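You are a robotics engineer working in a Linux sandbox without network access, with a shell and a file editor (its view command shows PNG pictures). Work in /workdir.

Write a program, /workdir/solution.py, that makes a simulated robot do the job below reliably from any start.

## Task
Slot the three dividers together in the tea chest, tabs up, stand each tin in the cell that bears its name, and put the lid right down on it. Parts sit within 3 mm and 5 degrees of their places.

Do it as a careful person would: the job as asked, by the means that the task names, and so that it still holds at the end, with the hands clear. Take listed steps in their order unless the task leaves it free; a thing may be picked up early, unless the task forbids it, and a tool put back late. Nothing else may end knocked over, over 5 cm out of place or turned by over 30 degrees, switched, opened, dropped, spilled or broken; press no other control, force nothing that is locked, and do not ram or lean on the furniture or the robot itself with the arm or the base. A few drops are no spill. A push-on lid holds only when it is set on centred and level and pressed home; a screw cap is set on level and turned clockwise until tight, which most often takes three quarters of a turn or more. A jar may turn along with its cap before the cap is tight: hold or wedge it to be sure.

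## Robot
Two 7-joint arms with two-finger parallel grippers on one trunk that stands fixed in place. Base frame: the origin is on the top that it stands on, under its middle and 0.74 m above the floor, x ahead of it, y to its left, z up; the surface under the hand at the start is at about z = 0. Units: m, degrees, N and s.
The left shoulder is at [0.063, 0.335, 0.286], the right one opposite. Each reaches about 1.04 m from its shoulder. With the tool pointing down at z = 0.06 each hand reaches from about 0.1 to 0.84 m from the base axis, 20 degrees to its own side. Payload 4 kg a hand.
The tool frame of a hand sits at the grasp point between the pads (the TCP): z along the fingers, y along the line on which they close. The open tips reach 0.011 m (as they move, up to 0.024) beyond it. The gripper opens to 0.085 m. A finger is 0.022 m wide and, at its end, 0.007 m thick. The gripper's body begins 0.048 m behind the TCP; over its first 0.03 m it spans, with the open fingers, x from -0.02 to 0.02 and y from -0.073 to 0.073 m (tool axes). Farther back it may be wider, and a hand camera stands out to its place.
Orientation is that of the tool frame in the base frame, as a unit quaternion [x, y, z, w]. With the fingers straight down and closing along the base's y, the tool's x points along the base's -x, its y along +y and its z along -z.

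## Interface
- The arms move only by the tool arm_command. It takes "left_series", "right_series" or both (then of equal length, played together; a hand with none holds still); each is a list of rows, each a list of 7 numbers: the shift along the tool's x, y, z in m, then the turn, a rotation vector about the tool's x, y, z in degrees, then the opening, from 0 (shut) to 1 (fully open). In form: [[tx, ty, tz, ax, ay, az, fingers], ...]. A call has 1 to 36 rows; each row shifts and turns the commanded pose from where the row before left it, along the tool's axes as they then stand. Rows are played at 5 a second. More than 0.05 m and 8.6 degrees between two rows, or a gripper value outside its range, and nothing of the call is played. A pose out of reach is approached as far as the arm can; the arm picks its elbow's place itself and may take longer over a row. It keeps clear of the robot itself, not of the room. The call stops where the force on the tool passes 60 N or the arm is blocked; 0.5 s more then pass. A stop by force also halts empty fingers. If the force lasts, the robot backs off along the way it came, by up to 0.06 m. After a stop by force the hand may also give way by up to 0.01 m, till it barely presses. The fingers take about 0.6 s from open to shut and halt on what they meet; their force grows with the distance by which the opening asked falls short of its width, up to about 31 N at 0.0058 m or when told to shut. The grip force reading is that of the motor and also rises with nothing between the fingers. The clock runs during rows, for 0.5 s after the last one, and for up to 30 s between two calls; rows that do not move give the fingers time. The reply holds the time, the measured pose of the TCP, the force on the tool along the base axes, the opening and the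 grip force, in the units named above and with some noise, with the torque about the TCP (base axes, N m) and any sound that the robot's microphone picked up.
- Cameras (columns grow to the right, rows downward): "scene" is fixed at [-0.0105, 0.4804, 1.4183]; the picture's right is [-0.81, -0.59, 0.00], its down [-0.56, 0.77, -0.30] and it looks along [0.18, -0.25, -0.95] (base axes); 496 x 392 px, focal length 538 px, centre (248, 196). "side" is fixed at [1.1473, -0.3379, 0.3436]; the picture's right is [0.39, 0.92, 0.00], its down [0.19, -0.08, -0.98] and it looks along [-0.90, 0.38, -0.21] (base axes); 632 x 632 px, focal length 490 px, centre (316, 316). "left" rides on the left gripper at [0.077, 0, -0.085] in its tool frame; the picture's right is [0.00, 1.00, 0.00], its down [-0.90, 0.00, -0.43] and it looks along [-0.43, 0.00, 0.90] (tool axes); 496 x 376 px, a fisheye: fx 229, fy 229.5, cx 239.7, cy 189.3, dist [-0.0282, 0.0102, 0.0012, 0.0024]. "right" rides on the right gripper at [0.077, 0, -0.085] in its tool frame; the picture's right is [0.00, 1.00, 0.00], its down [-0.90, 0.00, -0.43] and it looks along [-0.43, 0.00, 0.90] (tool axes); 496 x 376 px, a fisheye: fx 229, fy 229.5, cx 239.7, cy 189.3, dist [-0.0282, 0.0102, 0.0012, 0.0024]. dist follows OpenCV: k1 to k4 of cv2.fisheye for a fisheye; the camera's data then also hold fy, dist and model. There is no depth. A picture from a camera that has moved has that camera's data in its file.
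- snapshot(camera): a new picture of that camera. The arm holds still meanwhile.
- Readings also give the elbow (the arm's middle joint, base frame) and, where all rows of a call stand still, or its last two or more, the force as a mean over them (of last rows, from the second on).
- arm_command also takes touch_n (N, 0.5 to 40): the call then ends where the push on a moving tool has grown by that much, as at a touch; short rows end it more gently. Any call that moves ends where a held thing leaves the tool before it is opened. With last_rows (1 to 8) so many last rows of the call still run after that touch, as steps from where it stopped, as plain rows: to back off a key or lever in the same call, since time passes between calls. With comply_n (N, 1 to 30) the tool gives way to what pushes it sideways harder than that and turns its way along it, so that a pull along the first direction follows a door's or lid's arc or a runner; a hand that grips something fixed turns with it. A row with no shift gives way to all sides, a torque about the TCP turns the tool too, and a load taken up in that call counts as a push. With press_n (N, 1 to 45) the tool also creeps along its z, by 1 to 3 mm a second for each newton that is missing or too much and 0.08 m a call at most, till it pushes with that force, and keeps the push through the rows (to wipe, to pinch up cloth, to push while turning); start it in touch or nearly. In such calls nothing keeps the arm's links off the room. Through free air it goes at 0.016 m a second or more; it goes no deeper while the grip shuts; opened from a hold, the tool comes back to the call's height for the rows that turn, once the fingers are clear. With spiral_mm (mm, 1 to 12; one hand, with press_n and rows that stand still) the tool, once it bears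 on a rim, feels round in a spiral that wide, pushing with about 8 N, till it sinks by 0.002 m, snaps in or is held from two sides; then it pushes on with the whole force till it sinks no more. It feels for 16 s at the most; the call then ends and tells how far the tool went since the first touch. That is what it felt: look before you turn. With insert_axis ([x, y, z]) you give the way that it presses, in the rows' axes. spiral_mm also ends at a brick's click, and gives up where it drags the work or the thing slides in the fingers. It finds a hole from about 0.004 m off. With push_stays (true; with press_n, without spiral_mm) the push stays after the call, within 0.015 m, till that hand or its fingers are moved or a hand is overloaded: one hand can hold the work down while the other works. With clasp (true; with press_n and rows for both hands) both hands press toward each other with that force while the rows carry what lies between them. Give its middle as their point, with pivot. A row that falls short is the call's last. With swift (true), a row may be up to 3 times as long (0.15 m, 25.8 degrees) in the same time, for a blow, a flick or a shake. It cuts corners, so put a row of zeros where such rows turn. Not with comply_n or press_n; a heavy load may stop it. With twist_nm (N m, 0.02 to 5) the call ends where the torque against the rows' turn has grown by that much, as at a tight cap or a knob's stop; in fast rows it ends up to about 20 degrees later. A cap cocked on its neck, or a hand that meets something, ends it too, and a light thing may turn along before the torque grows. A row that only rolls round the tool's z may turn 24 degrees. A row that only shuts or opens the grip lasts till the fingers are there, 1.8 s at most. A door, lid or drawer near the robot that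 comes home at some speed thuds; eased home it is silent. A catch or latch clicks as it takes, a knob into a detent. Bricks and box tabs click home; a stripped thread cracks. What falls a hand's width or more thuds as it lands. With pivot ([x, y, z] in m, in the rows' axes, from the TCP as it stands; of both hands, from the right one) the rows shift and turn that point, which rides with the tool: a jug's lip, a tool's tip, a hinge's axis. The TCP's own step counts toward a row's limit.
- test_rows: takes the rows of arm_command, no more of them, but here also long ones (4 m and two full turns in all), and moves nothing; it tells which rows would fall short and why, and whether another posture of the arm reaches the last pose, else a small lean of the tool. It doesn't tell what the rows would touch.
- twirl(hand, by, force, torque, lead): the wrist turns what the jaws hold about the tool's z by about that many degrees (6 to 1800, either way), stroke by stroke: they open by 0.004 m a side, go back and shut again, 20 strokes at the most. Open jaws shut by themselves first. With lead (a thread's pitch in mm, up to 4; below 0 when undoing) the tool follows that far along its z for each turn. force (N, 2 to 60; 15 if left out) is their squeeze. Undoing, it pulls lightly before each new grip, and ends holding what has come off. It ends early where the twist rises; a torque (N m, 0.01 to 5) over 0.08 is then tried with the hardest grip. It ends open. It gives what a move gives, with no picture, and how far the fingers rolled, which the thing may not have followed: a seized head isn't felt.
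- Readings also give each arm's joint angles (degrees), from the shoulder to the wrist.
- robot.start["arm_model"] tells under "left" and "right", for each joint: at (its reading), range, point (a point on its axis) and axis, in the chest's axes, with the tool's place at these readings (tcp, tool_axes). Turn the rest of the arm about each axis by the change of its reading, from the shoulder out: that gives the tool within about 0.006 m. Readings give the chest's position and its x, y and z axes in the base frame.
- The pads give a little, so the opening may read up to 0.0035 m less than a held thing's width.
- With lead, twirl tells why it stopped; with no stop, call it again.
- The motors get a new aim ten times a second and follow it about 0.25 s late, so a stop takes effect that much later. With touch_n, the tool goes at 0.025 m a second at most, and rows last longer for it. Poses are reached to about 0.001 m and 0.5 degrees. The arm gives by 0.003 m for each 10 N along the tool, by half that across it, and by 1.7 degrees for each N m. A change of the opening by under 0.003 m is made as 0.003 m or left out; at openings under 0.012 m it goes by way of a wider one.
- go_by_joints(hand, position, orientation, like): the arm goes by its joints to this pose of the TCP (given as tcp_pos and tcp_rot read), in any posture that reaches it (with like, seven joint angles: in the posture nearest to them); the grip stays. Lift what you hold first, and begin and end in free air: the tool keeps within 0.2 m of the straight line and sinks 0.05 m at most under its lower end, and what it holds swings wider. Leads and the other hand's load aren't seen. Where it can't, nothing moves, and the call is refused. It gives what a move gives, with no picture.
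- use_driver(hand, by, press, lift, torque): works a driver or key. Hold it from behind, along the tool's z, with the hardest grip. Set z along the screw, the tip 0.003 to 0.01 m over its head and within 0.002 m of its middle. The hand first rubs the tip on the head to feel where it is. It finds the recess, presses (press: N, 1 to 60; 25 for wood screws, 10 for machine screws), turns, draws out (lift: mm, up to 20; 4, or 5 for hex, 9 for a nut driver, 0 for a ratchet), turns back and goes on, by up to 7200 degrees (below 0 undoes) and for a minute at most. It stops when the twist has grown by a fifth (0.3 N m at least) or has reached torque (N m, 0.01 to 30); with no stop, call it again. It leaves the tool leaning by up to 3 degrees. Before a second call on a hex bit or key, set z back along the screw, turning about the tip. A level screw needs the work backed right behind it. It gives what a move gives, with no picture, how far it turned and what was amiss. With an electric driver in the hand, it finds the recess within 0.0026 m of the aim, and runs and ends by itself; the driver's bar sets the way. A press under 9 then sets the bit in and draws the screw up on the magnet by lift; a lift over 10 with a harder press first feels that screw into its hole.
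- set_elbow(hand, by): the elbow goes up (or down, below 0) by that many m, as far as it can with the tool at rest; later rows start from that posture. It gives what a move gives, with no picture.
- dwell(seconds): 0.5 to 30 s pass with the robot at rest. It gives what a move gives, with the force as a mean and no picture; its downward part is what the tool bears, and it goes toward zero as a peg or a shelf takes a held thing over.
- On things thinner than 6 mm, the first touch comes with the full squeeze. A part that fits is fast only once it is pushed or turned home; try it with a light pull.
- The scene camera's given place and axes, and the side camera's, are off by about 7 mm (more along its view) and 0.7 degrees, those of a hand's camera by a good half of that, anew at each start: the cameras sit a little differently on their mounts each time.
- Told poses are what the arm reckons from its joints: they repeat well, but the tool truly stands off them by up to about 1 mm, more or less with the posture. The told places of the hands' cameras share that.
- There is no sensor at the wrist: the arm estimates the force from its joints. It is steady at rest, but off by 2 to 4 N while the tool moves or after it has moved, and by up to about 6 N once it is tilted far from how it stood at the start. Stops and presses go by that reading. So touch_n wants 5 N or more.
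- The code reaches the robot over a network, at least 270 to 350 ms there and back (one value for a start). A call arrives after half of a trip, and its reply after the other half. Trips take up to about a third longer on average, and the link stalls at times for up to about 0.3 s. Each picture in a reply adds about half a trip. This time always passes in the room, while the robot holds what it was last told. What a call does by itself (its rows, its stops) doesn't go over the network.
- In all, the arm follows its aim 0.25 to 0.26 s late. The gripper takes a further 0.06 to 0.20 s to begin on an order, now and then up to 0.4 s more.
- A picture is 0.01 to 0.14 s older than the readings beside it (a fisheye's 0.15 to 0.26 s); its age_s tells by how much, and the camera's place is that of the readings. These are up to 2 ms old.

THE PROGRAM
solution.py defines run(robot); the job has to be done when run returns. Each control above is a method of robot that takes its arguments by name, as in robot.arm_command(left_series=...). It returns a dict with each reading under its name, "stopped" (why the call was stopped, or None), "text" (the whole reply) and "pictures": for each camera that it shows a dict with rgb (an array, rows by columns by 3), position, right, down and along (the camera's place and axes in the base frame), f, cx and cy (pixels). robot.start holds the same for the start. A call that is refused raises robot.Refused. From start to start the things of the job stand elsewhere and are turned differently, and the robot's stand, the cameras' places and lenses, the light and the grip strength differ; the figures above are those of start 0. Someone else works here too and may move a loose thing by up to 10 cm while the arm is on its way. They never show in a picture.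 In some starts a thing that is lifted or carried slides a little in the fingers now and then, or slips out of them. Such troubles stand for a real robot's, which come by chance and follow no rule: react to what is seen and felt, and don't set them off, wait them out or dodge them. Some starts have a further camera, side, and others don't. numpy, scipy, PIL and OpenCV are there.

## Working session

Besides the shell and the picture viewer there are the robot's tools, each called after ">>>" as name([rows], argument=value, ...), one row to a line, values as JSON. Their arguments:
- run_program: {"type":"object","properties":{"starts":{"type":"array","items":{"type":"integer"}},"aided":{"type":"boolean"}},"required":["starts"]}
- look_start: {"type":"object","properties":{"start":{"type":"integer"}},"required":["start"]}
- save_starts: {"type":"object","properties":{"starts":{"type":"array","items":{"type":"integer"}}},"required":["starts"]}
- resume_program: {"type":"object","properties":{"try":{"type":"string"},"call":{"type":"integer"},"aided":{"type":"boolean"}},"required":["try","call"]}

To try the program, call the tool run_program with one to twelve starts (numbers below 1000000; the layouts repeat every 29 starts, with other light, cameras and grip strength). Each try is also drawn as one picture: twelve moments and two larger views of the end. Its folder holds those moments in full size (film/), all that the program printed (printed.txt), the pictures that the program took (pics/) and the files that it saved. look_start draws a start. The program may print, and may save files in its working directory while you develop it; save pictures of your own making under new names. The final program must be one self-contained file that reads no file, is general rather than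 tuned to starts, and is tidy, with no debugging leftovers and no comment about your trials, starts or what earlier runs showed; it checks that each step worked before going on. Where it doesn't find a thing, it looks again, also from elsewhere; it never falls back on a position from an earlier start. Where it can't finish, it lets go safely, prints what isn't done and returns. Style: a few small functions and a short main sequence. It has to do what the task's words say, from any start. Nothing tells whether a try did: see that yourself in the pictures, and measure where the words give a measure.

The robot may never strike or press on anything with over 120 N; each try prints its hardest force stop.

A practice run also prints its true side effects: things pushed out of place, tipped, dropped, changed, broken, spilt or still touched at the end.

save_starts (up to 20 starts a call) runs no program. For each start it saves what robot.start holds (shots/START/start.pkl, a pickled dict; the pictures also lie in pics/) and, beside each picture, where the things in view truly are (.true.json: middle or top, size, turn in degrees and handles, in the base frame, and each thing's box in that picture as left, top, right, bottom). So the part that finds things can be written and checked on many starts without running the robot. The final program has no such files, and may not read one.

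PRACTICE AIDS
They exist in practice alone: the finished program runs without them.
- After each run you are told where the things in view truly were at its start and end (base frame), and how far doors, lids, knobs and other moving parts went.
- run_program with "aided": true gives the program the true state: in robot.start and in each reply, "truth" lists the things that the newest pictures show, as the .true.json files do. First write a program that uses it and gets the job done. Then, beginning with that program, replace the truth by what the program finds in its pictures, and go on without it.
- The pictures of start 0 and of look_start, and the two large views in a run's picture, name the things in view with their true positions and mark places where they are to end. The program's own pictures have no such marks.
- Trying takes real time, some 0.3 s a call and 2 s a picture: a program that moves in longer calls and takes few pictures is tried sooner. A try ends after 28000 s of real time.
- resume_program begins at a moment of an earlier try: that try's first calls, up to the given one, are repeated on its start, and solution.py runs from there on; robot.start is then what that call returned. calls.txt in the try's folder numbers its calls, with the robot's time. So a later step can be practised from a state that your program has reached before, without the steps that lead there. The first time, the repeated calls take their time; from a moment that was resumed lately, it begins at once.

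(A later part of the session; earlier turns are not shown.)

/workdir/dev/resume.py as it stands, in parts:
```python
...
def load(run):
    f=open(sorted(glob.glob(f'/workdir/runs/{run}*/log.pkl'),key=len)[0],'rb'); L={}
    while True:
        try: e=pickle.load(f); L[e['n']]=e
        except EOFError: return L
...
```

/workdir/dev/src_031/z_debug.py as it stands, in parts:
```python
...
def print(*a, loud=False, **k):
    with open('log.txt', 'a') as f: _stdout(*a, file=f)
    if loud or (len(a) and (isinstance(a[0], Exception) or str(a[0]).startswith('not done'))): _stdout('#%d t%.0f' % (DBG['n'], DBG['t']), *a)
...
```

```bash
cd /workdir && cat src/e_bench.py; cat src/z_debug.py; cat dev/build.sh
```

```text
# ---------------------------------------------------------------- knowing where things are

SEEN = 0.5                                               # the share of a thing's edges that has to match
SHOWN = 0.3                                              # how much better a part has to explain the pixels it covers
VIEWS = (250, 560, 80), (170, 160, 0), (460, 140, 0)     # x, y and yaw from which the left hand sees its half


class Bench:
    """The robot's hands, and the things as last seen."""

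    def __init__(self, robot):
        self.robot, self.hands = robot, (Hand(robot, "left"), Hand(robot, "right"))
        self.hands[0].other, self.hands[1].other = self.hands[::-1]
        self.chest = Thing("chest", chest_boxes(), symmetric=False)
        self.stand = Thing("stand", stand_boxes(), symmetric=False)
        self.parts, self.surveys = make_parts(), 0
        for divider, slot in zip(self.parts, (0, -45, 45)):
            divider.holder, divider.local = self.stand, upright(0, slot, 6)

    def others(self, *things):
        """The things whose places are known, but for these."""
        known = [thing for thing in (self.chest, self.stand, *self.parts) if thing.pose is not None]
        return [thing for thing in known if thing not in things]

    def split(self, thing):
        """The thing with all that it holds, and the other things."""
        group = [thing] + [part for part in self.parts if part.holder is thing]
        return group, self.others(*group)

    def park(self):
        for hand in sorted(self.hands, key=lambda hand: hand.load is not None):
            hand.park()

    def survey(self):
        """Pictures of the whole table, each time from somewhat different places."""
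        shift, turn = ((0, 0), (45, -25), (-20, 20))[self.surveys % 3]
        self.surveys, pictures = self.surveys + 1, []
        self.park()
        for hand in self.hands:
            for x, y, yaw in VIEWS:
                hand.travel(pointing_down(x + shift, y * hand.sign, 270, (yaw + turn) * hand.sign))
                pictures.append(hand.look())
            hand.park()
        return pictures

    def look_at(self, spot, bearings=(0,), leeway=180, slope=78):
        """Close pictures of a spot from about these sides, by the nearest free hand."""
        hand = min(self.hands, key=lambda hand: (hand.load is not None, norm(spot - hand.shoulder)))
        hand.other.park()
        pictures = []
        for bearing in bearings:
            views = {(bearing + off, slope + steeper): 1 - abs(off) / 200 - steeper / 40
                     for off, steeper in product(np.linspace(-leeway, leeway, 7), (0, 12))}
            with suppress(Blocked):
                hand.travel(choose_view(hand, np.r_[spot[:2], 30], views, 240))
                pictures.append(hand.look())
        if not pictures:
            raise Blocked("there is no way to look at a thing")
        return pictures

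    def measure(self, thing, picture, span=15, turns=range(-6, 7, 3)):
        """Fit a thing that stands on the table to a picture. Returns the share of its edges that match."""
        thing.put(levelled(thing.pose))
        search(picture, *self.split(thing), span, turns)
        return fit([picture], *self.split(thing), (3, 3, 0.5, 0.15, 0.15, 3))

    def measure_any_way(self, thing, picture):
        """Fit a thing that may be turned by a half or, if it is nearly square, by any angle.

        Where its two ends differ, the colours help to tell them apart.
        """
        first, fits, squarish, (group, others) = thing.pose, [], thing.high.max() < 70, self.split(thing)
        view = Evidence(picture, others) if len(thing.flips) == 1 else None
        for yaw in range(0, 360 // len(thing.flips), 90 if squarish else 180):
            thing.put(first @ upright(yaw=yaw))
            share = self.measure(thing, picture, 25, range(-40, 41, 8) if squarish else range(-20, 21, 5))
            fits.append((share + (mean_gain(view.of(*group)) if view else 0), share, thing.pose))
        _, share, place = max(fits, key=lambda entry: entry[0])
        thing.put(place)
        return share

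    def find(self, thing, pictures):
        """Search pictures of the table for a thing: its colours propose places, and its edges and hue decide."""
        places, guesses = likely_places(top_view(*pictures), *self.split(thing)), []
        for place, score in places:
            if score > places[0][1] / 3:
                thing.put(place)
                share = self.measure_any_way(thing, clearest(pictures, thing))
                if is_itself(pictures, thing, self.others(thing)):
                    guesses.append(((share + 0.1) * score, share, thing.pose))
        for _, share, place in sorted(guesses, key=lambda guess: -guess[0])[:3]:
            thing.put(place)
            with suppress(Blocked):
                if share > SEEN or self.measure_any_way(thing, self.look_at(place[:3, 3])[0]) > SEEN:
                    return
        thing.put(None)

    def refresh(self, pictures, spot):
        """Measure the things around a spot again, where they show well."""
        for thing in self.others():
            if thing.holder is None and norm(thing.pose[:2, 3] - spot[:2]) < 170:
                place = thing.pose
                if self.measure(thing, clearest(pictures, thing)) < SEEN:
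                    thing.put(place)

    def places_for(self, part):
        """Where a part may be: near its last place, or else wherever its colour shows."""
        if part.lost_at is not None:
            yield part.lost_at
        for place, _ in likely_places(top_view(*self.survey()), *self.split(part), count=3):
            yield place

    def seek(self, part):
        """Find a part that may lie in any way, from several sides."""
        for place in self.places_for(part):
            for first, enough in (0, 0.45), (45, 0.3 if part.kind == "divider" else 0.42):
                pictures = self.look_at(place[:3, 3], range(first, 360, 90), 30, 58)
                self.refresh(pictures, place[:3, 3])
                gain, share = locate(pictures, part, self.others(part), place, self.chest.pose @ part.home)
                shown = gain > SHOWN and is_itself(pictures, part, self.others(part))
                if shown and share > enough and norm(part.pose[:2, 3] - place[:2, 3]) < 110:
                    part.lost_at = part.pose
                    return
                place = part.pose
                part.put(None)
                if not shown:
                    break
        raise Trouble(f"the {part.name} was not found")

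    def take_stock(self):
        """Find everything anew that stands on the table."""
        pictures = self.survey()
        loose = [part for part in self.parts if part.holder is None]
        for thing in self.chest, self.stand, *loose:
            thing.put(None)
        self.find(self.chest, pictures)
        if self.chest.pose is None:
            raise Trouble("the chest was not found")
        for hand in self.hands:
            if not hand.calibrated:
                self.calibrate(hand)
        standing = [self.stand] + [part for part in loose if part.lost_at is None]
        for thing in sorted(standing, key=lambda thing: (PAINT["breakfast"] in thing.paint, -thing.high.max())):
            self.find(thing, pictures)

    def calibrate(self, hand):
        """Find how the hand's camera really sits, from several views of the chest."""
        x, y = self.chest.pose[:2, 3]
        heading, pictures = np.degrees(np.arctan2(y - hand.shoulder[1], x - hand.shoulder[0])), []
        hand.other.park()
        for turn, ahead, height in (-80, 0, 130), (0, -30, 160), (80, 50, 130), (80, -30, 130):
            hand.travel(pointing_down(x + ahead, y, height, heading + turn * hand.sign))
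            pictures.append(hand.look())
        hand.mount = np.eye(4)
        self.measure(self.chest, pictures[1], 25)
        self.chest.put(levelled(self.chest.pose))
        share = fit(pictures, *self.split(self.chest), (10, 10, 0, 0, 0, 3), calibrate=True, reaches=(14, 9, 5, 3, 2))
        hand.calibrated = share > 0.75
        if not hand.calibrated:
            hand.mount = np.eye(4)
            raise Trouble(f"the {hand.side} camera's views of the chest disagree")

    def measure_load(self, hand, pictures):
        """Fit the held part, which may have slid between the pads, to the pictures; the last one shows it best."""
        part, fits = hand.load, []
        first, pads = part.pose, hand.pose @ pose((0, 0, TIP - 8), (90, 0, 0))
        for span, turns in (0, [0]), (5, range(-6, 7, 2)), (15, range(-24, 25, 3)):
            part.put(first, hand)
            search(pictures[-1], [part], self.others(part), span, turns, pads)
            share = fit(pictures, [part], self.others(part), (3, 3, 0.5, 0.5, 1, 3), pads)
            fits.append((share - span / 150, part.pose))
        share, place = max(fits, key=lambda entry: entry[0])
        part.put(place, hand)
        return share




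# ================================================================ DEBUG (practice builds only)
import pickle, time, traceback
np.set_printoptions(precision=2, suppress=True, linewidth=200)
_stdout = print
def print(*a, loud=False, **k):
    with open('log.txt', 'a') as f: _stdout(*a, file=f)
    if loud or (len(a) and (isinstance(a[0], Exception) or str(a[0]).startswith('not done'))): _stdout('#%d t%.0f' % (DBG['n'], DBG['t']), *a)
DBG = dict(n=0, bench=None, log=[], truth={}, t=0)
def _v(T): return None if T is None else step(np.eye(4), T)
def _state():
    b = DBG['bench']
    hold = lambda h: None if h is None else getattr(h, 'name', None) or h.side
    return dict(things={t.name: (hold(t.holder), None if t.local is None else t.local.copy()) for t in (b.chest, b.stand, *b.parts)},
                hands={h.side: (h.pose.copy(), h.mount.copy(), float(h.width), h.load and h.load.name, dict((k, v) for k, v in h.reading.items() if k not in ('pictures', 'truth', 'arm_model'))) for h in b.hands},
                extra=dict(lost={p.name: p.lost_at for p in b.parts}, grips={h.side: h.grip and (h.grip.tool, h.grip.width) for h in b.hands}))
class _Robot:
    def __init__(s, robot): s.r = robot; s.start = robot.start; s.Refused = robot.Refused
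    def __getattr__(s, name):
        def call(**kw):
            DBG['n'] += 1
            r = getattr(s.r, name)(**kw)
            DBG['t'] = r.get('t', DBG['t'])
            for t in r.get('truth') or []: DBG['truth'][t['name']] = t
            if name == 'snapshot':
                p = dict(r['pictures'][kw['camera']]); p['rgb'] = cv2.imencode('.png', np.asarray(p['rgb']))[1]
                with open('log.pkl', 'ab') as f: pickle.dump(dict(n=DBG['n'], cam=kw['camera'], shot=p, truth=r.get('truth'), **_state()), f)
                print(f"#{DBG['n']} snap {kw['camera']}")
            else:
                k = kw.get('hand') or ('left' if 'left_series' in kw else 'right')
                ex = [l for l in r['text'].split('\n') if not l.startswith(('t:', 'stops so far', 'left_', 'right_', 'chest', k + ' joints allow'))]
                print(f"#{DBG['n']} t{r['t']:.0f} {k[0].upper()} {name[:3]} {len(kw.get(k + '_series', []))}", np.round(1e3 * np.array(r[k + '_tcp_pos']), 1), 'F', r[k + '_contact_force'],
                      'w%.1f' % (1e3 * r[k + '_width']), 'q', np.round(r[k + '_joint angles']).astype(int), {a: b for a, b in kw.items() if a.endswith('_n')} or '', ('!! ' + ' '.join(ex)[:230]) if ex else '')
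            return r
        return call
def _wrap(owner, name, after):
    f = owner[name] if isinstance(owner, dict) else getattr(owner, name)
    def g(*a, **k):
        t0 = time.process_time()
        try: r = f(*a, **k)
        except Trouble as e:
            if not getattr(e, 'told', 0): print('   TROUBLE in', name, e); e.told = 1
            raise
        m = after(r, *a, **k)
        if m: print('   ', name, *m, '(%.1fs)' % (time.process_time() - t0))
        return r
    if isinstance(owner, dict): owner[name] = g
    else: setattr(owner, name, g)
def _tr(thing):
    t = DBG['truth'].get({'chest': 'tea chest', 'stand': 'divider stand', 'lid': 'tea chest lid'}.get(thing.name, thing.name))
    return '' if t is None else 'true %s z%s yaw %s tilt %s' % (np.round(1e3 * np.array(t['centre'][:2])), round(1e3 * t['foot_top_z'][0]), t['yaw'], t['tilt'])
_init = Bench.__init__
def _init2(s, robot): _init(s, robot); DBG['bench'] = s
Bench.__init__ = _init2
_wrap(Bench, 'measure', lambda r, b, t, p, span=15, *a, **k: span != 25 and (t.name, '%.2f' % r, _v(t.pose), _tr(t)))
_wrap(Bench, 'measure_any_way', lambda r, b, t, p: _caller() == 'confirm' and (t.name, '%.2f' % r, _v(t.pose), _tr(t)))
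_wrap(Bench, 'find', lambda r, b, t, *a, **k: (t.name, _v(t.pose), _tr(t)))
_wrap(Bench, 'calibrate', lambda r, b, h: (h.side, _v(h.mount), _v(b.chest.pose), _tr(b.chest)))
_wrap(Bench, 'measure_load', lambda r, b, h, *a, **k: (h.load.name, '%.2f' % r, 'in hand', _v(inv(h.grip.tool) @ inv(h.load.local)), _tr(h.load)))
_wrap(globals(), 'choose_grip', lambda r, hands, part, *a: (part.name, r[0].side, r[1].width, r[0].polar(part.pose @ r[1].tool)))
_wrap(globals(), 'choose_meeting', lambda r, g, *a: (g.polar(r[0]), g.other.polar(r[0] @ g.load.local @ r[1].tool)))
_wrap(globals(), 'choose_drag', lambda r, hands, part, *a: (part.name, r[0].side, r[1][:3, 3], r[2]))
_caller = lambda: __import__('sys')._getframe(3).f_code.co_name
_wrap(globals(), 'is_seated', lambda r, b, p: (p.name, r, min((step(g, p.pose) for g in goals_of(b, p)), key=norm), _tr(p)))
def _rel(p):
    t, c = DBG['truth'].get(p.name), DBG['truth'].get('tea chest')
    if not t or not c: return ''
    P = lambda t: upright(t['centre'][0] * 1e3, t['centre'][1] * 1e3, 0, t['yaw'])
    return 'true', (inv(P(c) @ p.home) @ P(t))[:2, 3], (t['yaw'] - c['yaw'] + 45) % 90 - 45
_wrap(globals(), 'read_name', lambda r, pic, p, o: (p.name, r, (inv(p.home) @ p.local)[:2, 3], '%.1f' % ((np.degrees(np.arctan2(p.local[1, 0], p.local[0, 0])) + 45) % 90 - 45), *_rel(p)))
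_wrap(globals(), 'sameness', lambda r, *a: ('%.2f' % r,))
def _loc(r, pics, p, o, spot, home):
    c = carry(p.pose, (p.low.min(0) + p.high.max(0)) / 2)
    return p.name, np.array(r), 'spot', spot[:3, 3], 'centre', c, 'up', p.pose[:3, 2], 'x', p.pose[:3, 0], _tr(p)
_wrap(globals(), 'locate', _loc)
_wrap(Evidence, 'of', lambda r, e, t, *a: _caller() == 'leave' and (t.name, 'EVIDENCE %.2f' % r.mean(), len(r)))
_wrap(globals(), 'fit', lambda r, p, g, *a, **k: _caller() not in ('measure', 'measure_load', 'weigh') and (g[0].name, '%.2f' % r, _v(g[0].pose), _tr(g[0])))
for _n in 'centre', 'pick_up', 'set_in', 'leave', 'hand_over', 'put_down', 'drag': _wrap(globals(), _n, lambda r, *a, **k: ('done',))
_run = run
def run(robot):
    try: _run(_Robot(robot))
    except Exception: print(traceback.format_exc()[-900:], loud=True)
#!/bin/sh
cd /workdir
if [ "$1" = final ]; then cat src/[a-y]_*.py > solution.py; else cat src/[a-z]_*.py > solution.py; fi
if [ "$1" = drop ]; then echo "TIPPED, KINDS = $2, '$3'" >> solution.py; cat dev/drop.py >> solution.py; sed -i "s/for _ in range(20):/for _ in range(${4:-4}):/" solution.py; fi
python -c "import ast;ast.parse(open('solution.py').read())" && wc -l solution.py
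```

```bash
cd /workdir && cat src/c_sight.py
```

```text
# ---------------------------------------------------------------- sight

CAMERA_IN_TOOL = pose((77, 0, -85), (0, -25.41, 0)) @ pose(turn=(0, 0, 90))
Guess = namedtuple("Guess", "place flat merit gain share")


def likeness(light, colour):
    """How much each pixel looks like the colour, in any shade."""
    seen, own = np.log(light + 0.02), np.log(np.float32(colour) + 0.02)
    shade = (seen - own).mean(-1)
    off, tint = seen - own - shade[..., None], own - own.mean()
    along = dot(off, unit(tint))
    return np.exp(-0.5 * ((shade / 0.45) ** 2 + (along / (0.08 + 0.3 * norm(tint))) ** 2
                          + (dot(off, off) - along ** 2) / (0.07 + 0.05 * norm(tint)) ** 2))


def hue(colours):
    """The way in which most of the colours depart from grey: nearly of length 1, or less where they hardly do."""
    tint = np.median(colours - np.mean(colours, 1, keepdims=True), axis=0)
    return tint / (norm(tint) + 0.15)


class Picture:
    """A picture in linear light with the table white, and the camera that took it."""

    def __init__(self, shot, hand):
        self.told = pose(1000 * np.asarray(shot["position"]))
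        self.told[:3, :3] = Rotation.from_matrix(np.transpose([shot["right"], shot["down"], shot["along"]])).as_matrix()
        self.focal = np.array([shot["f"], shot["fy"]])
        self.centre, self.dist = np.array([shot["cx"], shot["cy"]]), shot["dist"]
        light = ((np.asarray(shot["rgb"], np.float32)[..., :3] / 255 + 0.055) / 1.055) ** 2.4
        grey = light.min(2)
        low, high = np.percentile(grey, (70, 90))
        self.light = light / light[(grey >= low) & (grey <= high)].mean(0)
        self.hand, self.tool = hand, self.told @ inv(CAMERA_IN_TOOL)
        self.fingers = [gripper(hand.width, self.tool), gripper(hand.other.width, hand.other.pose)]
        self.loads = [copy(each.load) for each in (hand, hand.other) if each.load]
        for load in self.loads:
            load.put(load.pose)

    @property
    def camera(self):
        return self.told @ self.hand.mount

    def radius(self, angle):
        return angle * np.polyval([*self.dist[::-1], 1], angle ** 2)

    def project(self, points, camera=None):
        seen = carry(inv(self.camera if camera is None else camera), points)
        angle = np.arctan2(norm(seen[..., :2], axis=-1), seen[..., 2])
        return unit(seen[..., :2]) * self.radius(angle)[..., None] * self.focal + self.centre

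    def rays(self, pixels):
        flat, angles = (pixels - self.centre) / self.focal, np.linspace(0, 1.4, 1000)
        angle = np.interp(norm(flat, axis=-1), self.radius(angles), angles)[:, None]
        return np.hstack([unit(flat) * np.sin(angle), np.cos(angle)]) @ self.camera[:3, :3].T

    def shows(self, pixels):
        inside = ((pixels > 4) & (pixels < np.array(self.light.shape[1::-1]) - 5)).all(-1)
        return inside & (norm(pixels - self.centre, axis=-1) < 232)

    def clearness(self, points):
        """How well the points show: large, from above and not behind a gripper or its load."""
        eye = self.camera[:3, 3]
        sights = points - eye
        worth = self.shows(self.project(points)) * unit(sights)[..., 2] ** 4 * self.focal[0] / norm(sights, axis=-1)
        for cover in self.fingers + self.loads:
            worth[worth > 0] *= np.isinf(cover.hit(eye, sights[worth > 0])[0])
        return worth

    @cached_property
    def paints(self):
        """How likely each coarse pixel is to show each paint; the tins may glare, and brass has many shades."""
        light = cv2.GaussianBlur(self.light, (3, 3), 0.7)[::2, ::2].reshape(-1, 3)
        alike = np.stack([likeness(light, colour) * (name != "vague") for name, colour in PAINTS.items()], -1)
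        for name in CELLS:
            alike[:, PAINT[name]] += 0.4 * likeness(light, np.add(PAINTS[name], 0.22))
        alike[:, PAINT["brass"]] += likeness(light, (0.18, 0.09, 0.01)) + 0.5 * likeness(light, (1.0, 0.7, 0.25))
        return (alike / (alike[:, PAINT["table"]:].sum(1, keepdims=True) + 0.02)).clip(max=1)

    @cached_property
    def coarse(self):
        """Every other pixel of every other row."""
        return np.stack(np.meshgrid(*(np.arange(0, size, 2) for size in self.light.shape[1::-1])), -1)

    def coarse_index(self, pixels):
        return np.ravel_multi_index(np.round(pixels / 2).astype(int).T[::-1], self.coarse.shape[:2], mode="clip")

    @cached_property
    def detail(self):
        """The picture's fine contrast, which does not depend on the lighting."""
        grey = np.log(self.light.mean(2) + 0.02)
        return np.tanh((cv2.GaussianBlur(grey, None, 1) - cv2.GaussianBlur(grey, None, 2.5)) / 0.08)

    def sample(self, pixels):
        flat = pixels.reshape(len(pixels), -1, 2).astype(np.float32)
        return cv2.remap(self.light, flat, None, cv2.INTER_CUBIC).clip(0).reshape(*pixels.shape[:-1], 3)


def clearest(pictures, thing):
    return max(pictures, key=lambda picture: picture.clearness(carry(thing.pose, thing.edges(25)[0])).mean())


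def outline(picture, group, others, spacing=4):
    """Where the group's edges should show: points, the way across them and the change of colour."""
    eye, points, lines = picture.camera[:3, 3], [], []
    for thing in group:
        corner, first, second = thing.edges(spacing)
        line = np.cross(first, second)
        across = unit(np.cross(line, corner - carry(inv(thing.pose), eye)))
        across *= np.sign(dot(across, first + second))[:, None]
        against_background = dot(across, first) * dot(across, second) > 0
        bulge = np.where(against_background[:, None], across, unit(first + second))
        rounding = thing.rounding * (abs(corner[:, 2:] - FLOOR) > 0.5)
        points.append(carry(thing.pose, corner + rounding * (bulge - first - second)))
        lines.append(carry(thing.pose, corner + line) - carry(thing.pose, corner))
        points[-1] = np.stack([points[-1], carry(thing.pose, corner)])
    (points, corners), lines = np.hstack(points), np.vstack(lines)
    pixels, distance = picture.project(corners), norm(corners - eye, axis=1)
    tangent = picture.project(corners + lines) - pixels
    everything = group + others + picture.fingers
    keep = picture.shows(pixels) & (norm(tangent, axis=1) * distance > 0.3 * picture.focal[0])
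    keep[keep] = first_hit(everything, eye, unit(corners[keep] - eye))[0] > distance[keep] - 0.5
    points, pixels, normal = points[keep], pixels[keep], unit(tangent[keep])[:, ::-1] * (1, -1)
    beside = pixels + np.array([-2.5, -0.3, 0.3, 2.5])[:, None, None] * normal
    _, paint, top = first_hit(everything, eye, picture.rays(beside.reshape(-1, 2)))
    shade = np.where(top, 1, 0.5) if group[0].pose[2, 2] > 0.99 else np.ones(len(top))
    tone = np.sqrt(COLOURS[paint] * np.where(paint >= PAINT["mint"], 0.75, shade)[:, None]).reshape(4, -1, 3)
    change = tone[2] - tone[1]
    keep = ((paint.reshape(4, -1) >= PAINT["table"]).all(0) & (norm(change, axis=1) > 0.15)
            & (tone[0] == tone[1]).all(1) & (tone[2] == tone[3]).all(1))
    return points[keep], normal[keep], unit(change[keep])


def find_edges(picture, points, normal, change, reach, faintest):
    """The edge of the right colours within reach of each point: its pixel, and whether there is one."""
    offsets = np.arange(-reach - 1.25, reach + 1.3, 0.25)
    pixels, tangent = picture.project(points), normal[:, ::-1] * (1, -1)
    light = picture.sample(pixels[:, None, None] + offsets[:, None, None] * normal[:, None, None]
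                           + np.arange(-2, 3)[:, None] * tangent[:, None, None]).mean(2)
    rise, offsets = light[:, 8:] - light[:, :-8], offsets[4:-4]
    tone = np.sqrt((light[:, 8:] + light[:, :-8]).mean(1, keepdims=True) / 2 + 0.01)
    slope = dot(rise / tone, change[:, None])
    before, peak, after = slope[:, :-2], slope[:, 1:-1], slope[:, 2:]
    is_edge = (peak >= before) & (peak > after) & (peak > faintest)
    merit = is_edge * np.sqrt(abs(peak)) / (1 + (offsets[1:-1] / reach) ** 2)
    best = np.arange(len(points)), merit.argmax(1)
    before, peak, after = before[best], peak[best], after[best]
    offset = offsets[1:-1][best[1]] + 0.125 * (before - after) / np.minimum(before - 2 * peak + after, -1e-9)
    return pixels + offset[:, None] * normal, merit[best] > 0


def least_misses(misses, change, give, reach):
    """The change, of about `give` at the most, that makes the misses small; those near `reach` hardly count."""
    free, change = np.nonzero(give)[0], change.copy()
    for _ in range(6):
        miss = misses(change)
        slopes = np.transpose([(misses(change + 0.01 * np.eye(len(give))[i]) - miss) / 0.01 for i in free])
        weighted = slopes.T / (0.4 ** 2 * (1 + (4 * miss / reach) ** 2))
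        change[free] -= np.linalg.solve(weighted @ slopes + np.diag(give[free] ** -2.0),
                                        weighted @ miss + change[free] / give[free] ** 2)
    return change


def fit(pictures, group, others, give, about=None, calibrate=False, reaches=(5, 3, 2)):
    """Move group[0] onto the edges seen, by about `give` (mm, degrees) in the axes of `about`.

    With calibrate the camera's place on the hand is found too. Returns the share of edges that match.
    """
    thing, hand = group[0], pictures[0].hand
    first, mount = thing.pose, hand.mount
    about = first if about is None else about
    give, change = np.r_[give, [5, 5, 5, 0.6, 0.6, 0.6] if calibrate else np.zeros(6)], np.zeros(12)

    def moved(change):
        return about @ pose(change[:3], change[3:6]) @ inv(about)

    def misses(change):
        shifted, fix = moved(change), pose(change[6:9], change[9:])
        return np.concatenate([dot(picture.project(carry(shifted, points), camera @ fix) - pixels, normal)
                               for picture, camera, points, pixels, normal in matches])

    cameras = [picture.camera for picture in pictures]
    for reach in reaches:
        matches, expected = [], 0
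        for picture, camera in zip(pictures, cameras):
            points, normal, colours = outline(picture, group, others)
            expected += len(points)
            if len(points):
                pixels, seen = find_edges(picture, points, normal, colours, reach, thing.faintest_edge)
                matches.append((picture, camera, carry(inv(moved(change)), points[seen]), pixels[seen], normal[seen]))
        if expected < 20:
            return 0.0
        change = least_misses(misses, change, give, reach)
        thing.put(moved(change) @ first, thing.holder)
        if calibrate:
            hand.mount = mount @ pose(change[6:9], change[9:])
    return (abs(misses(change)) < 0.8).sum() / expected


def search(picture, group, others, span, turns, about=None):
    """Move group[0] to where its edges show best: by up to span and one of the turns, in the plane of `about`."""
    thing, first = group[0], group[0].pose
    about = first if about is None else about
    steps = np.arange(-span, span + 1, 2.5)
    shifts = np.array(list(product(steps, steps))) @ about[:3, :2].T
    best = -np.inf, first
    for turn in turns:
        thing.put(about @ upright(yaw=turn) @ inv(about) @ first, thing.holder)
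        points, normal, change = outline(picture, group, others, spacing=thing.high.max() / 10)
        if len(points) > 10:
            pixels = picture.project(points + shifts[:, None])
            rise = np.sqrt(picture.sample(pixels + 2.5 * normal)) - np.sqrt(picture.sample(pixels - 2.5 * normal))
            score = (np.clip(dot(rise, change) / 0.3, -0.3, 1) * picture.shows(pixels)).sum(1) / (len(points) + 10)
            score -= 0.03 * (norm(shifts, axis=1) / (span + 1) + abs(turn) / (max(turns) + 1))
            if score.max() > best[0]:
                best = score.max(), pose(shifts[score.argmax()]) @ thing.pose
    thing.put(best[1], thing.holder)


def sameness(before, now, part):
    """How much a held part looks as it did before in its hand's picture: near 1 unless it has slid."""
    eye, rays = now.camera[:3, 3], now.rays(now.coarse.reshape(-1, 2))
    seen = (part.hit(eye, rays)[0] < first_hit(now.fingers, eye, rays)[0]).reshape(now.coarse.shape[:2])
    inner = cv2.erode(np.uint8(seen & now.shows(now.coarse)), np.ones((3, 3))) > 0
    return unit(before.detail[::2, ::2][inner]) @ unit(now.detail[::2, ::2][inner])


def is_itself(pictures, thing, others):
    """Whether a tin shows its own hue, which shade and glare leave alone. Any other thing is told by its shape."""
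    if not thing.name.endswith(" tin"):
        return True
    points, paints = thing.inside
    points, seen = carry(thing.pose, points[paints != PAINT["brass"]] * (0.8, 0.8, 1)), []
    for picture in pictures:
        eye, pixels = picture.camera[:3, 3], picture.project(points)
        free = first_hit(others + picture.fingers, eye, unit(points - eye))[0] > norm(points - eye, axis=1)
        seen.extend(picture.sample(pixels)[free & picture.shows(pixels)])
    return bool(seen) and min(CELLS, key=lambda name: norm(hue(seen) - hue([PAINTS[name]]))) + " tin" == thing.name


def lettering(picture, tin, others):
    """The print on a tin's top as seen from straight above, in steps of half a mm; nothing where it is hidden."""
    steps = np.arange(-80, 81) / 2
    spots = np.array(list(product(steps, steps, [tin.high[0, 2]])))
    eye, points = picture.camera[:3, 3], carry(tin.pose, spots)
    seen = (abs(spots[:, :2]) < tin.high[0, :2] - 2.5).all(1)
    sights = points[seen] - eye
    seen[seen] = first_hit([tin, *others, *picture.fingers], eye, unit(sights))[0] > norm(sights, axis=1) - 0.5
    mask = cv2.erode(np.float32(seen).reshape(161, 161), np.ones((3, 3)))
    grey = np.log(picture.sample(picture.project(points).reshape(161, 161, 2)).mean(2) + 0.02) * mask
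    fine, broad = (cv2.GaussianBlur(grey, None, blur) / (cv2.GaussianBlur(mask, None, blur) + 1e-6) for blur in (1, 3))
    return np.tanh((fine - broad) / 0.05) * mask


def agreement(ink, other, yaw=0):
    """How well one print agrees with another that is turned by a half and by yaw, for each shift up to 12 mm."""
    other = cv2.warpAffine(other, cv2.getRotationMatrix2D((80, 80), yaw, 1), other.shape)
    return fftconvolve(ink, other)[136:185, 136:185] / (norm(ink) * norm(other) + 1e-9)


def read_name(picture, tin, others):
    """Measure a tin by its name, which reads the same after a half turn. Returns whether the name shows."""
    first, guesses = tin.pose, []
    for offset in (0, 0), *product((-2, 2), repeat=2):
        tin.put(first @ upright(*offset), tin.holder)
        ink = lettering(picture, tin, others)
        own = agreement(ink, ink)
        shift = (np.array(np.unravel_index(own.argmax(), own.shape)) - 24) / 4
        guesses.append((own.max(), ink, tin.pose @ upright(*shift)))
    clearness, ink, place = max(guesses, key=lambda guess: guess[0])
    yaws = [] if tin.lettering is None else np.arange(-8.25, 9, 0.5)
    _, yaw = max([(0.3, 0), *((agreement(ink, tin.lettering, yaw).max(), yaw) for yaw in yaws)])
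    tin.put(place @ upright(yaw=yaw), tin.holder)
    return clearness > 0.35


GRID = 4
TABLE = np.stack(np.meshgrid(np.arange(-60, 720, GRID), np.arange(-780, 780, GRID), [0.0], indexing="ij"), -1)[:, :, 0]


@lru_cache(1)
def top_view(*pictures):
    """How likely each spot of the table is to show each paint, going by the clearest pictures."""
    points = TABLE + (0, 0, 25)
    total, weights = np.zeros((*points.shape[:2], len(PAINTS)), np.float32), np.full(points.shape[:2], 1e-6)
    for picture in pictures:
        weight = picture.clearness(points) ** 2
        seen = weight > 0
        total[seen] += weight[seen, None] * picture.paints[picture.coarse_index(picture.project(points[seen]))]
        weights += weight
    total /= weights[..., None]
    # The black tin mirrors the lamps and the floor, so any small patch on the table may be it.
    patches = cv2.morphologyEx(total[..., PAINT["table"]], cv2.MORPH_BLACKHAT, np.ones((25, 25)))
    total[..., PAINT["breakfast"]] += 0.4 * patches
    # In a glare, the yellow tin and the orange one are as pale as maple.
    total[..., [PAINT["lemon"], PAINT["rooibos"]]] += 0.6 * total[..., [PAINT["maple"]]]
    return total


def likely_places(view, group, others, count=4):
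    """Poses where the group's colours show in a top view, with table around; the best first, with scores."""
    thing = group[0]
    half = int(norm(thing.high.max(0)[:2]) / GRID) + 12
    steps, size = np.arange(-half, half + 1) * GRID, (2 * half + 1,) * 2
    thing.put(np.eye(4))
    reach, paint, _ = first_hit(group, np.array([0, 0, 1e6]), unit(np.array(list(product(steps, steps, [-1e6])))))
    thing.put(None)
    body, paint = np.uint8(np.isfinite(reach)).reshape(size), paint.reshape(size)
    around = cv2.dilate(body, np.ones((15, 15))) - cv2.dilate(body, np.ones((5, 5)))

    def share(mask, number, yaw):
        mask = cv2.warpAffine(np.float32(mask), cv2.getRotationMatrix2D((half, half), float(yaw), 1), size)
        return cv2.filter2D(view[..., number], -1, mask, borderType=cv2.BORDER_CONSTANT)

    masks = {p: (paint == p) / (paint == p).sum() - around / around.sum() for p in set(paint[paint > PAINT["table"]])}
    yaws = np.arange(0, 360 // len(thing.flips), 9)
    scores = [np.mean([share(mask, p, yaw) for p, mask in masks.items()], axis=0)
              * share(around / around.sum(), PAINT["table"], yaw).clip(max=0.4) / 0.4 for yaw in yaws]
    score, yaw = np.max(scores, axis=0), yaws[np.argmax(scores, axis=0)]
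    for other in others:
        own = carry(inv(other.pose), TABLE)[..., :2]
        score[((own > other.low.min(0)[:2] - 12) & (own < other.high.max(0)[:2] + 12)).all(-1)] = 0
    score[norm(TABLE, axis=-1) < 95] = 0
    places = []
    for _ in range(count):
        spot = np.unravel_index(score.argmax(), score.shape)
        places.append((upright(*TABLE[spot], yaw[spot]), score[spot]))
        score[norm(TABLE - TABLE[spot], axis=-1) < 50] = 0
    return places


class Evidence:
    """What a picture shows that the known things do not explain."""

    def __init__(self, picture, known):
        pixels = picture.coarse.reshape(-1, 2)
        self.picture, self.eye, self.rays = picture, picture.camera[:3, 3], picture.rays(pixels)
        self.reach, self.paint, _ = first_hit(known + picture.fingers, self.eye, self.rays)
        self.reach[~picture.shows(pixels) | (self.paint < PAINT["table"])] = 0
        alike = picture.paints.astype(np.float32)
        alike[:, PAINT["maple"]] += 0.5 * alike[:, PAINT["oak"]]    # maple in the shade
        fits = np.log(alike + 0.05)
        self.gain = fits - np.take_along_axis(fits, self.paint[:, None], 1)

    def at(self, points, paints):
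        """How much better each of the paints at each of the points would explain the picture."""
        index = self.picture.coarse_index(self.picture.project(points))
        return self.gain[:, paints][index] * (norm(points - self.eye, axis=1) < self.reach[index])[:, None]

    def of(self, *things):
        """How much better the things would explain each pixel that they change."""
        reach, paint, _ = first_hit(things, self.eye, self.rays)
        seen = (reach < self.reach) & (paint != self.paint) & (paint != PAINT["vague"])
        return self.gain[seen, paint[seen]]


def mean_gain(gains):
    """The mean of the pixels' gains; few pixels count for less."""
    return gains.sum() / (len(gains) + 300)


def climb(places, score, middle, size, dice):
    """Better each of many poses by random shifts, and turns about a point, that grow ever smaller."""
    scores = score(places)
    for reach in np.geomspace(15, 0.7, 120):
        steps = dice.normal(0, reach, (len(places), 6)) * (dice.random((len(places), 6)) < 0.4)
        tries = places.copy()
        tries[:, :3, :3] = Rotation.from_rotvec(steps[:, 3:] / size).as_matrix() @ places[:, :3, :3]
        tries[:, :3, 3] += steps[:, :3] + (places - tries)[:, :3, :3] @ middle
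        new_scores = score(tries)
        better = new_scores > scores
        places[better], scores[better] = tries[better], new_scores[better]
    return places[np.argsort(-scores)]


def likely_poses(views, part, others, last, cell=3):
    """Poses of any kind in which all views show the part's colours: around its last pose, and straight below it."""
    dice, eyes = np.random.default_rng(0), np.array([view.eye for view in views])
    points, (paints, paint) = part.inside[0], np.unique(part.inside[1], return_inverse=True)
    shape, origin, middle = np.array([440, 440, 160]) // cell, np.r_[last[:2, 3] - 220, -cell / 2], points.mean(0)
    cells = origin + cell * np.indices(shape).reshape(3, -1).T
    field = np.stack([view.at(cells, paints) for view in views], -1)
    field[gaps_to(others, cells, 1) == 0] = -1.5
    field[((cells == cells.min(0)) | (cells == cells.max(0))).any(1)] = -3

    def score(places):
        where = np.round((carry(places, points) - origin) / cell).astype(int)
        areas = abs(unit(eyes - places[:, None, :3, 3]) @ places[:, :3, :3]) @ (1 / np.ptp(points, axis=0))
        weights = areas if part.kind == "divider" else areas / areas.sum(1, keepdims=True)
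        return dot(field[np.ravel_multi_index(where.T, shape, mode="clip").T, paint].mean(1), weights)

    hope = np.float64(field[:, np.bincount(paint).argmax()].mean(1)).clip(1e-3) ** 4
    hope /= 80 ** 2 + norm(cells - last[:3, 3], axis=1) ** 2
    around = [upright(*spot, dice.uniform(0, 360)) @ pose(turn=(90 * dice.integers(4), 0, 0))
              @ pose(turn=(0, 90 * dice.integers(4), 0)) @ pose(-middle)
              for spot in dice.choice(cells, 1500, p=hope / hope.sum())]
    below = [raised(last, -dice.random() * last[2, 3]) for _ in range(100)]
    for starts, count in (around, 10), (below, 2):
        found = []
        for place in climb(np.array(starts), score, middle, points.std(0).max(), dice):
            alike = [near(place @ pose(middle), known @ upright(yaw=flip) @ pose(middle), *limits)
                     for known in found for flip in part.flips for limits in ((10, 20), (50, 180))]
            if not any(alike[0::2]) and sum(alike[1::2]) < 7 * len(part.flips):
                found.append(place)
                yield place
            if len(found) == count:
                break


def locate(pictures, part, others, last, home):
    """Find a part that lies in any way near its last pose. Returns how well it shows, and its share of edges."""
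    views, inside = [Evidence(picture, others) for picture in pictures], part.inside[0]
    body = np.array([0, 0, 23 if part.kind == "tin" else 20])

    def weigh(place, flat, share=None):
        if flat:
            place = turned(place, laying_down(place), carry(place, body))
            place = raised(place, (heights(others, carry(place, inside)) - carry(place, inside)[:, 2]).max() + 1)
        part.put(place)
        give = (3, 3, 0, 0, 0, 4) if flat else (3, 3, 3, 4, 4, 4)
        share = share or fit(pictures, [part], others, give, pose(carry(place, body)), reaches=(7, 5, 3, 2))
        gains, points = np.concatenate([view.of(part) for view in views]), carry(part.pose, inside)
        gaps = gaps_to(others, points, 8)
        belief = np.mean((gaps > 0) & (points[:, 2] > -2)) ** 3 * (1 if flat else 0.8 if gaps.min() < 8 else 0.45)
        merit = gains.sum() * belief / (150 ** 2 + norm((carry(part.pose, body) - last[:3, 3])[:2]) ** 2)
        return Guess(part.pose, flat, merit, mean_gain(gains), share)

    guesses = [weigh(home, True, 0.6)] if part.kind == "tin" else []    # in its cell a tin shows few edges
    for place in raised(levelled(last), 6), *likely_poses(views, part, others, last):
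        guesses += [weigh(place, False), weigh(part.pose, True)]
    best = max(guesses, key=lambda guess: guess.merit * (guess.share + 0.1))
    flipped = [weigh(best.place @ turned(np.eye(4), pose(turn=turn), body), best.flat) for turn in 180 * np.eye(3)]
    best = max([best] + flipped, key=lambda guess: guess.merit * (guess.share + 1))
    part.put(best.place)
    return best.gain, best.share
```

```bash
cd /workdir && cp solution.py /tmp/final_031.py && ls runs/031_start153 && ls runs/031_start153/pics | sed -n 1,400p | tr '\n' ' ' | cut -c1-3000; cat dev/plain.py; cat > solution.py <<'EOF'
def run(robot):
    print(robot.start["text"])
    print(robot.start.get("truth"))
    r = robot.snapshot(camera="left")
    print(r.get("truth"))
    r = robot.snapshot(camera="right")
    print(r.get("truth"))
EOF
```

```text
calls.txt
film
film.png
pics
printed.txt
solution.py
000_left.json 000_left.png 000_right.json 000_right.png 000_scene.json 000_scene.png 000_side.json 000_side.png 006_left.json 006_left.png 009_left.json 009_left.png 011_left.json 011_left.png 015_right.json 015_right.png 018_right.json 018_right.png 020_right.json 020_right.png 025_left.json 025_left.png 027_left.json 027_left.png 030_left.json 030_left.png 033_left.json 033_left.png 038_right.json 038_right.png 040_right.json 040_right.png 043_right.json 043_right.png 045_right.json 045_right.png 050_left.json 050_left.png 055_left.json 055_left.png 059_left.json 059_left.png 061_right.json 061_right.png 067_left.json 067_left.png 074_left.json 074_left.png 079_left.json 079_left.png 085_right.json 085_right.png 087_right.json 087_right.png 089_right.json 089_right.png 093_right.json 093_right.png 100_left.json 100_left.png 104_left.json 104_left.png 106_right.json 106_right.png 112_left.json 112_left.png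 118_right.json 118_right.png 123_right.json 123_right.png 126_right.json 126_right.png 132_right.json 132_right.png 137_left.json 137_left.png 141_left.json 141_left.png 144_left.json 144_left.png 147_right.json 147_right.png 151_left.json 151_left.png 152_right.json 152_right.png 157_left.json 157_left.png 158_right.json 158_right.png 162_left.json 162_left.png 163_right.json 163_right.png 168_left.json 168_left.png 169_right.json 169_right.png 173_left.json 173_left.png 174_right.json 174_right.png 179_left.json 179_left.png 180_right.json 180_right.png 188_left.json 188_left.png 193_left.json 193_left.png 195_left.json 195_left.png 197_left.json 197_left.png 201_right.json 201_right.png 203_right.json 203_right.png 205_right.json 205_right.png 210_left.json 210_left.png 212_left.json 212_left.png 215_left.json 215_left.png 217_left.json 217_left.png 224_right.json 224_right.png 227_right.json 227_right.png 229_left.json 229_left.png 235_right.json 235_right.png 244_right.json 244_right.png 250_right.json 250_right.png 254_right.json 254_right.png 257_right.json 257_right.png 263_right.json 263_right.png 272_right.json 272_right.png 276_left.json 276_left.png 281_left.json 281_left.png 284_left.json 284_left.png 289_left.json 289_left.png 294_left.json 294_left.png 299_left.json 299_left.png 302_left.json 302_left.png 307_left.json 307_left.png 312_left.json 312_left.png 316_left.json 316_left.png 319_left.json 319_left.png 324_left.json 324_left.png 333_left.json 333_left.png 338_right.json 338_right.png 342_right.json 342_right.png 345_right.json 345_right.png 350_right.json 350_right.png 360_right.json 360_right.png 364_right.json 364_right.png 368_right.json 368_right.png 371_right.json 371_right.png 373_left.json 373_left.png 380_right.json 380_right.png 
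exec(open('/workdir/dev/lib.py').read())
import json,os
class Close(Exception): pass
def shots(run):
    out=[]
    for f in sorted(glob.glob(run+'/pics/*.png'),key=lambda f:int(os.path.basename(f).split('_')[0])):
        if '/000_' in f: continue
        s=json.load(open(f[:-4]+'.json')); s['rgb']=cv2.imread(f)[...,::-1]; s['file']=os.path.basename(f); s['side']=s['file'][:-4].split('_')[1]; out.append(s)
    return out
def plain(run):
    S=shots(run); b=Bench(FakeRobot(0)); by={h.side:h for h in b.hands}
    def pic(s):
        h=by[s['side']]; h.other.pose=h.other.rest; return Picture(s,h)
    pics=[pic(s) for s in S[:6]]
    b.find(b.chest,pics)
    for h,ss in zip(b.hands,(S[6:10],S[10:14])):
        P=[pic(s) for s in ss]; assert all(s['side']==h.side for s in ss)
        b.measure(b.chest,P[1],25); b.chest.put(levelled(b.chest.pose))
        fit(P,*b.split(b.chest),(10,10,0,0,0,3),calibrate=True,reaches=(14,9,5,3,2))
    return b,pics,S,pic
def la(s,spot): raise Close(spot)
Bench.look_at=la
```

>>> resume_program(try="031_start153", call=119, aided=true)

```text
start 153: the program ran to its end; ended at 432 s after 2 calls; force stops 0; side effects: tc lemon is still touched; picture: runs/032_start153/film.png
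truly, at the start (base frame, m): tea chest middle [0.316, -0.029, 0.027], turned 145.0 degrees; mint tin middle [0.177, 0.328, 0.031], turned -57.0 degrees; assam tin middle [0.476, 0.312, 0.031], turned 90.0 degrees; earl grey tin middle [0.124, 0.15, 0.031], turned 158.0 degrees; lemon tin middle [0.338, 0.183, 0.031], turned 53.0 degrees; rooibos tin middle [0.296, 0.306, 0.031], turned -122.0 degrees; breakfast tin middle [0.281, 0.492, 0.031], turned 3.0 degrees; twin tab divider middle [0.368, -0.276, 0.035], turned 179.0 degrees; long divider middle [0.368, -0.231, 0.035], turned 179.0 degrees; middle tab divider middle [0.367, -0.321, 0.035], turned 179.0 degrees; tea chest lid middle [0.278, -0.504, 0.028], turned -149.0 degrees; divider stand middle [0.368, -0.276, 0.011], turned 89.0 degrees
truly, at the end (base frame, m): tea chest middle [0.316, -0.029, 0.027], turned 145.0 degrees; mint tin middle [0.177, 0.328, 0.031], turned -57.0 degrees; assam tin middle [0.476, 0.312, 0.031], turned 90.0 degrees; earl grey tin middle [0.124, 0.15, 0.031], turned 158.0 degrees; lemon tin middle [0.364, -0.1, 0.041], turned 145.0 degrees; rooibos tin middle [0.296, 0.306, 0.031], turned -122.0 degrees; breakfast tin middle [0.281, 0.492, 0.031], turned 3.0 degrees; twin tab divider middle [0.363, -0.062, 0.039], turned -126.0 degrees; long divider middle [0.316, -0.029, 0.039], turned 145.0 degrees; middle tab divider middle [0.304, -0.02, 0.039], turned -125.0 degrees; tea chest lid middle [0.278, -0.504, 0.028], turned -149.0 degrees; divider stand middle [0.367, -0.274, 0.011], turned 89.0 degrees
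aw': 3.0, 'tilt': 0, 'foot_top_z': [0.0, 0.062]}, {'name': 'twin tab divider', 'centre': [0.363, -0.062, 0.039], 'size': [0.124, 0.005, 0.058], 'yaw': -126.0, 'tilt': 0, 'foot_top_z': [0.01, 0.068]}, {'name': 'long divider', 'centre': [0.316, -0.029, 0.039], 'size': [0.207, 0.005, 0.058], 'yaw': 145.0, 'tilt': 0, 'foot_top_z': [0.01, 0.068]}, {'name': 'middle tab divider', 'centre': [0.304, -0.02, 0.039], 'size': [0.124, 0.005, 0.058], 'yaw': -125.0, 'tilt': 0, 'foot_top_z': [0.01, 0.068]}, {'name': 'tea chest lid', 'centre': [0.278, -0.504, 0.028], 'size': [0.222, 0.139, 0.056], 'yaw': -149.0, 'tilt': 0, 'foot_top_z': [0.0, 0.056]}, {'name': 'divider stand', 'centre': [0.367, -0.274, 0.011], 'size': [0.13, 0.11, 0.022], 'yaw': 89.0, 'tilt': 0, 'foot_top_z': [0.0, 0.022]}]
[{'name': 'tea chest', 'centre': [0.316, -0.029, 0.027], 'size': [0.222, 0.139, 0.054], 'yaw': 145.0, 'tilt': 0, 'foot_top_z': [0.0, 0.054]}, {'name': 'mint tin', 'centre': [0.177, 0.328, 0.031], 'size': [0.034, 0.05, 0.062], 'yaw': -57.0, 'tilt': 0, 'foot_top_z': [0.0, 0.062]}, {'name': 'assam tin', 'centre': [0.476, 0.312, 0.031], 'size': [0.062, 0.05, 0.062], 'yaw': 90.0, 'tilt': 0, 'foot_top_z': [0.0, 0.062]}, {'name': 'earl grey tin', 'centre': [0.124, 0.15, 0.031], 'size': [0.076, 0.05, 0.062], 'yaw': 158.0, 'tilt': 0, 'foot_top_z': [0.0, 0.062]}, {'name': 'lemon tin', 'centre': [0.364, -0.1, 0.041], 'size': [0.034, 0.05, 0.062], 'yaw': 145.0, 'tilt': 0, 'foot_top_z': [0.01, 0.072]}, {'name': 'rooibos tin', 'centre': [0.296, 0.306, 0.031], 'size': [0.062, 0.05, 0.062], 'yaw': -122.0, 'tilt': 0, 'foot_top_z': [0.0, 0.062]}, {'name': 'breakfast tin', 'centre': [0.281, 0.492, 0.031], 'size': [0.076, 0.05, 0.062], 'yaw': 3.0, 'tilt': 0, 'foot_top_z': [0.0, 0.062]}, {'name': 'twin tab divider', 'centre':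 [0.363, -0.062, 0.039], 'size': [0.124, 0.005, 0.058], 'yaw': -126.0, 'tilt': 0, 'foot_top_z': [0.01, 0.068]}, {'name': 'long divider', 'centre': [0.316, -0.029, 0.039], 'size': [0.207, 0.005, 0.058], 'yaw': 145.0, 'tilt': 0, 'foot_top_z': [0.01, 0.068]}, {'name': 'middle tab divider', 'centre': [0.304, -0.02, 0.039], 'size': [0.124, 0.005, 0.058], 'yaw': -125.0, 'tilt': 0, 'foot_top_z': [0.01, 0.068]}, {'name': 'tea chest lid', 'centre': [0.278, -0.504, 0.028], 'size': [0.222, 0.139, 0.056], 'yaw': -149.0, 'tilt': 0, 'foot_top_z': [0.0, 0.056]}, {'name': 'divider stand', 'centre': [0.367, -0.274, 0.011], 'size': [0.13, 0.11, 0.022], 'yaw': 89.0, 'tilt': 0, 'foot_top_z': [0.0, 0.022]}]
```

```bash
cd /workdir && cp /tmp/final_031.py solution.py && md5sum solution.py && head -c 1800 runs/032_start153/printed.txt; echo; for f in 132_right 137_left 141_left 144_left 147_right 151_left 152_right 157_left; do python - <<EOF
import json,numpy as np
s=json.load(open('runs/031_start153/pics/$f.json'))
print('$f',np.round(1e3*np.array(s['position']),1),np.round(s['along'],3))
EOF
done
```

```text
f1ddd58d7b215a5fc0a473288cd7e000  solution.py
t: 430.7
left_tcp_pos: [0.3641, -0.1006, 0.0831]
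left_tcp_rot: [0.906, -0.424, -0.004, 0.003]
left_contact_force: [-1.8, 0.6, 1.8]
left_ft_torque: [-0.24, -0.28, 0.26]
left_width: 0.0151
left_gripper_force: 30.0
left_joint angles: [48.1, 43.6, -10.5, 86.6, 8.6, 50.8, -11.1]
left_elbow: [0.257, 0.1178, 0.5912]
right_tcp_pos: [0.29, -0.256, 0.2077]
right_tcp_rot: [0.348, 0.928, 0.113, 0.064]
right_contact_force: [-1.3, -2.1, 1.1]
right_ft_torque: [0.26, -0.06, -0.06]
right_width: 0.0848
right_gripper_force: 0.0
right_joint angles: [-18.6, -11.0, -21.0, 137.9, -19.4, 42.1, 149.8]
right_elbow: [-0.02, -0.309, 0.6981]
left joints allow a turn about the tool's z of: [220.0, -210.0]
chest position: [-0.0, 0.0001, 0.2857]
chest axes: [[1.0, 0.0, 0.0], [0.0, 1.0, 0.0], [0.0, 0.0, 1.0]]
stopped in row 12 (left hand): the force on the tool changed by as much as was asked; the commanded pose now lies on the row's line, as far along as the tool got
[{'name': 'tea chest', 'centre': [0.316, -0.029, 0.027], 'size': [0.222, 0.139, 0.054], 'yaw': 145.0, 'tilt': 0, 'foot_top_z': [0.0, 0.054]}, {'name': 'mint tin', 'centre': [0.177, 0.328, 0.031], 'size': [0.034, 0.05, 0.062], 'yaw': -57.0, 'tilt': 0, 'foot_top_z': [0.0, 0.062]}, {'name': 'assam tin', 'centre': [0.476, 0.312, 0.031], 'size': [0.062, 0.05, 0.062], 'yaw': 90.0, 'tilt': 0, 'foot_top_z': [0.0, 0.062]}, {'name': 'earl grey tin', 'centre': [0.124, 0.15, 0.031], 'size': [0.076, 0.05, 0.062], 'yaw': 158.0, 'tilt': 0, 'foot_top_z': [0.0, 0.062]}, {'name': 'lemon tin', 'centre': [0.364, -0.1, 0.041], 'size': [0.034, 0.05, 0.062], 'yaw': 145.0, 'tilt': 0, 'foot_top_z': [0.01, 0.072]}, {'name': 'rooibos tin', 'centre': [0.296, 0.306, 0.031], 'size': [0.062, 0.05, 0.062], 'yaw': -122.0, 'tilt': 0, 'foot_top_z': [0.0, 0.062]}, {'name': 
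132_right [359.5  61.4 203.4] [-0.241 -0.354 -0.904]
137_left [277.  136.1 211. ] [ 0.339  0.267 -0.902]
141_left [275.3 135.6 157.5] [ 0.341  0.264 -0.902]
144_left [ 412.  -157.2  249.9] [-0.272  0.329 -0.904]
147_right [ 215.  -218.1  285.9] [ 0.501 -0.134 -0.855]
151_left [ 413.4 -160.   244.7] [-0.284  0.33  -0.9  ]
152_right [ 215.  -218.1  285.9] [ 0.501 -0.134 -0.855]
157_left [ 414.1 -159.3  243.1] [-0.283  0.339 -0.897]
```

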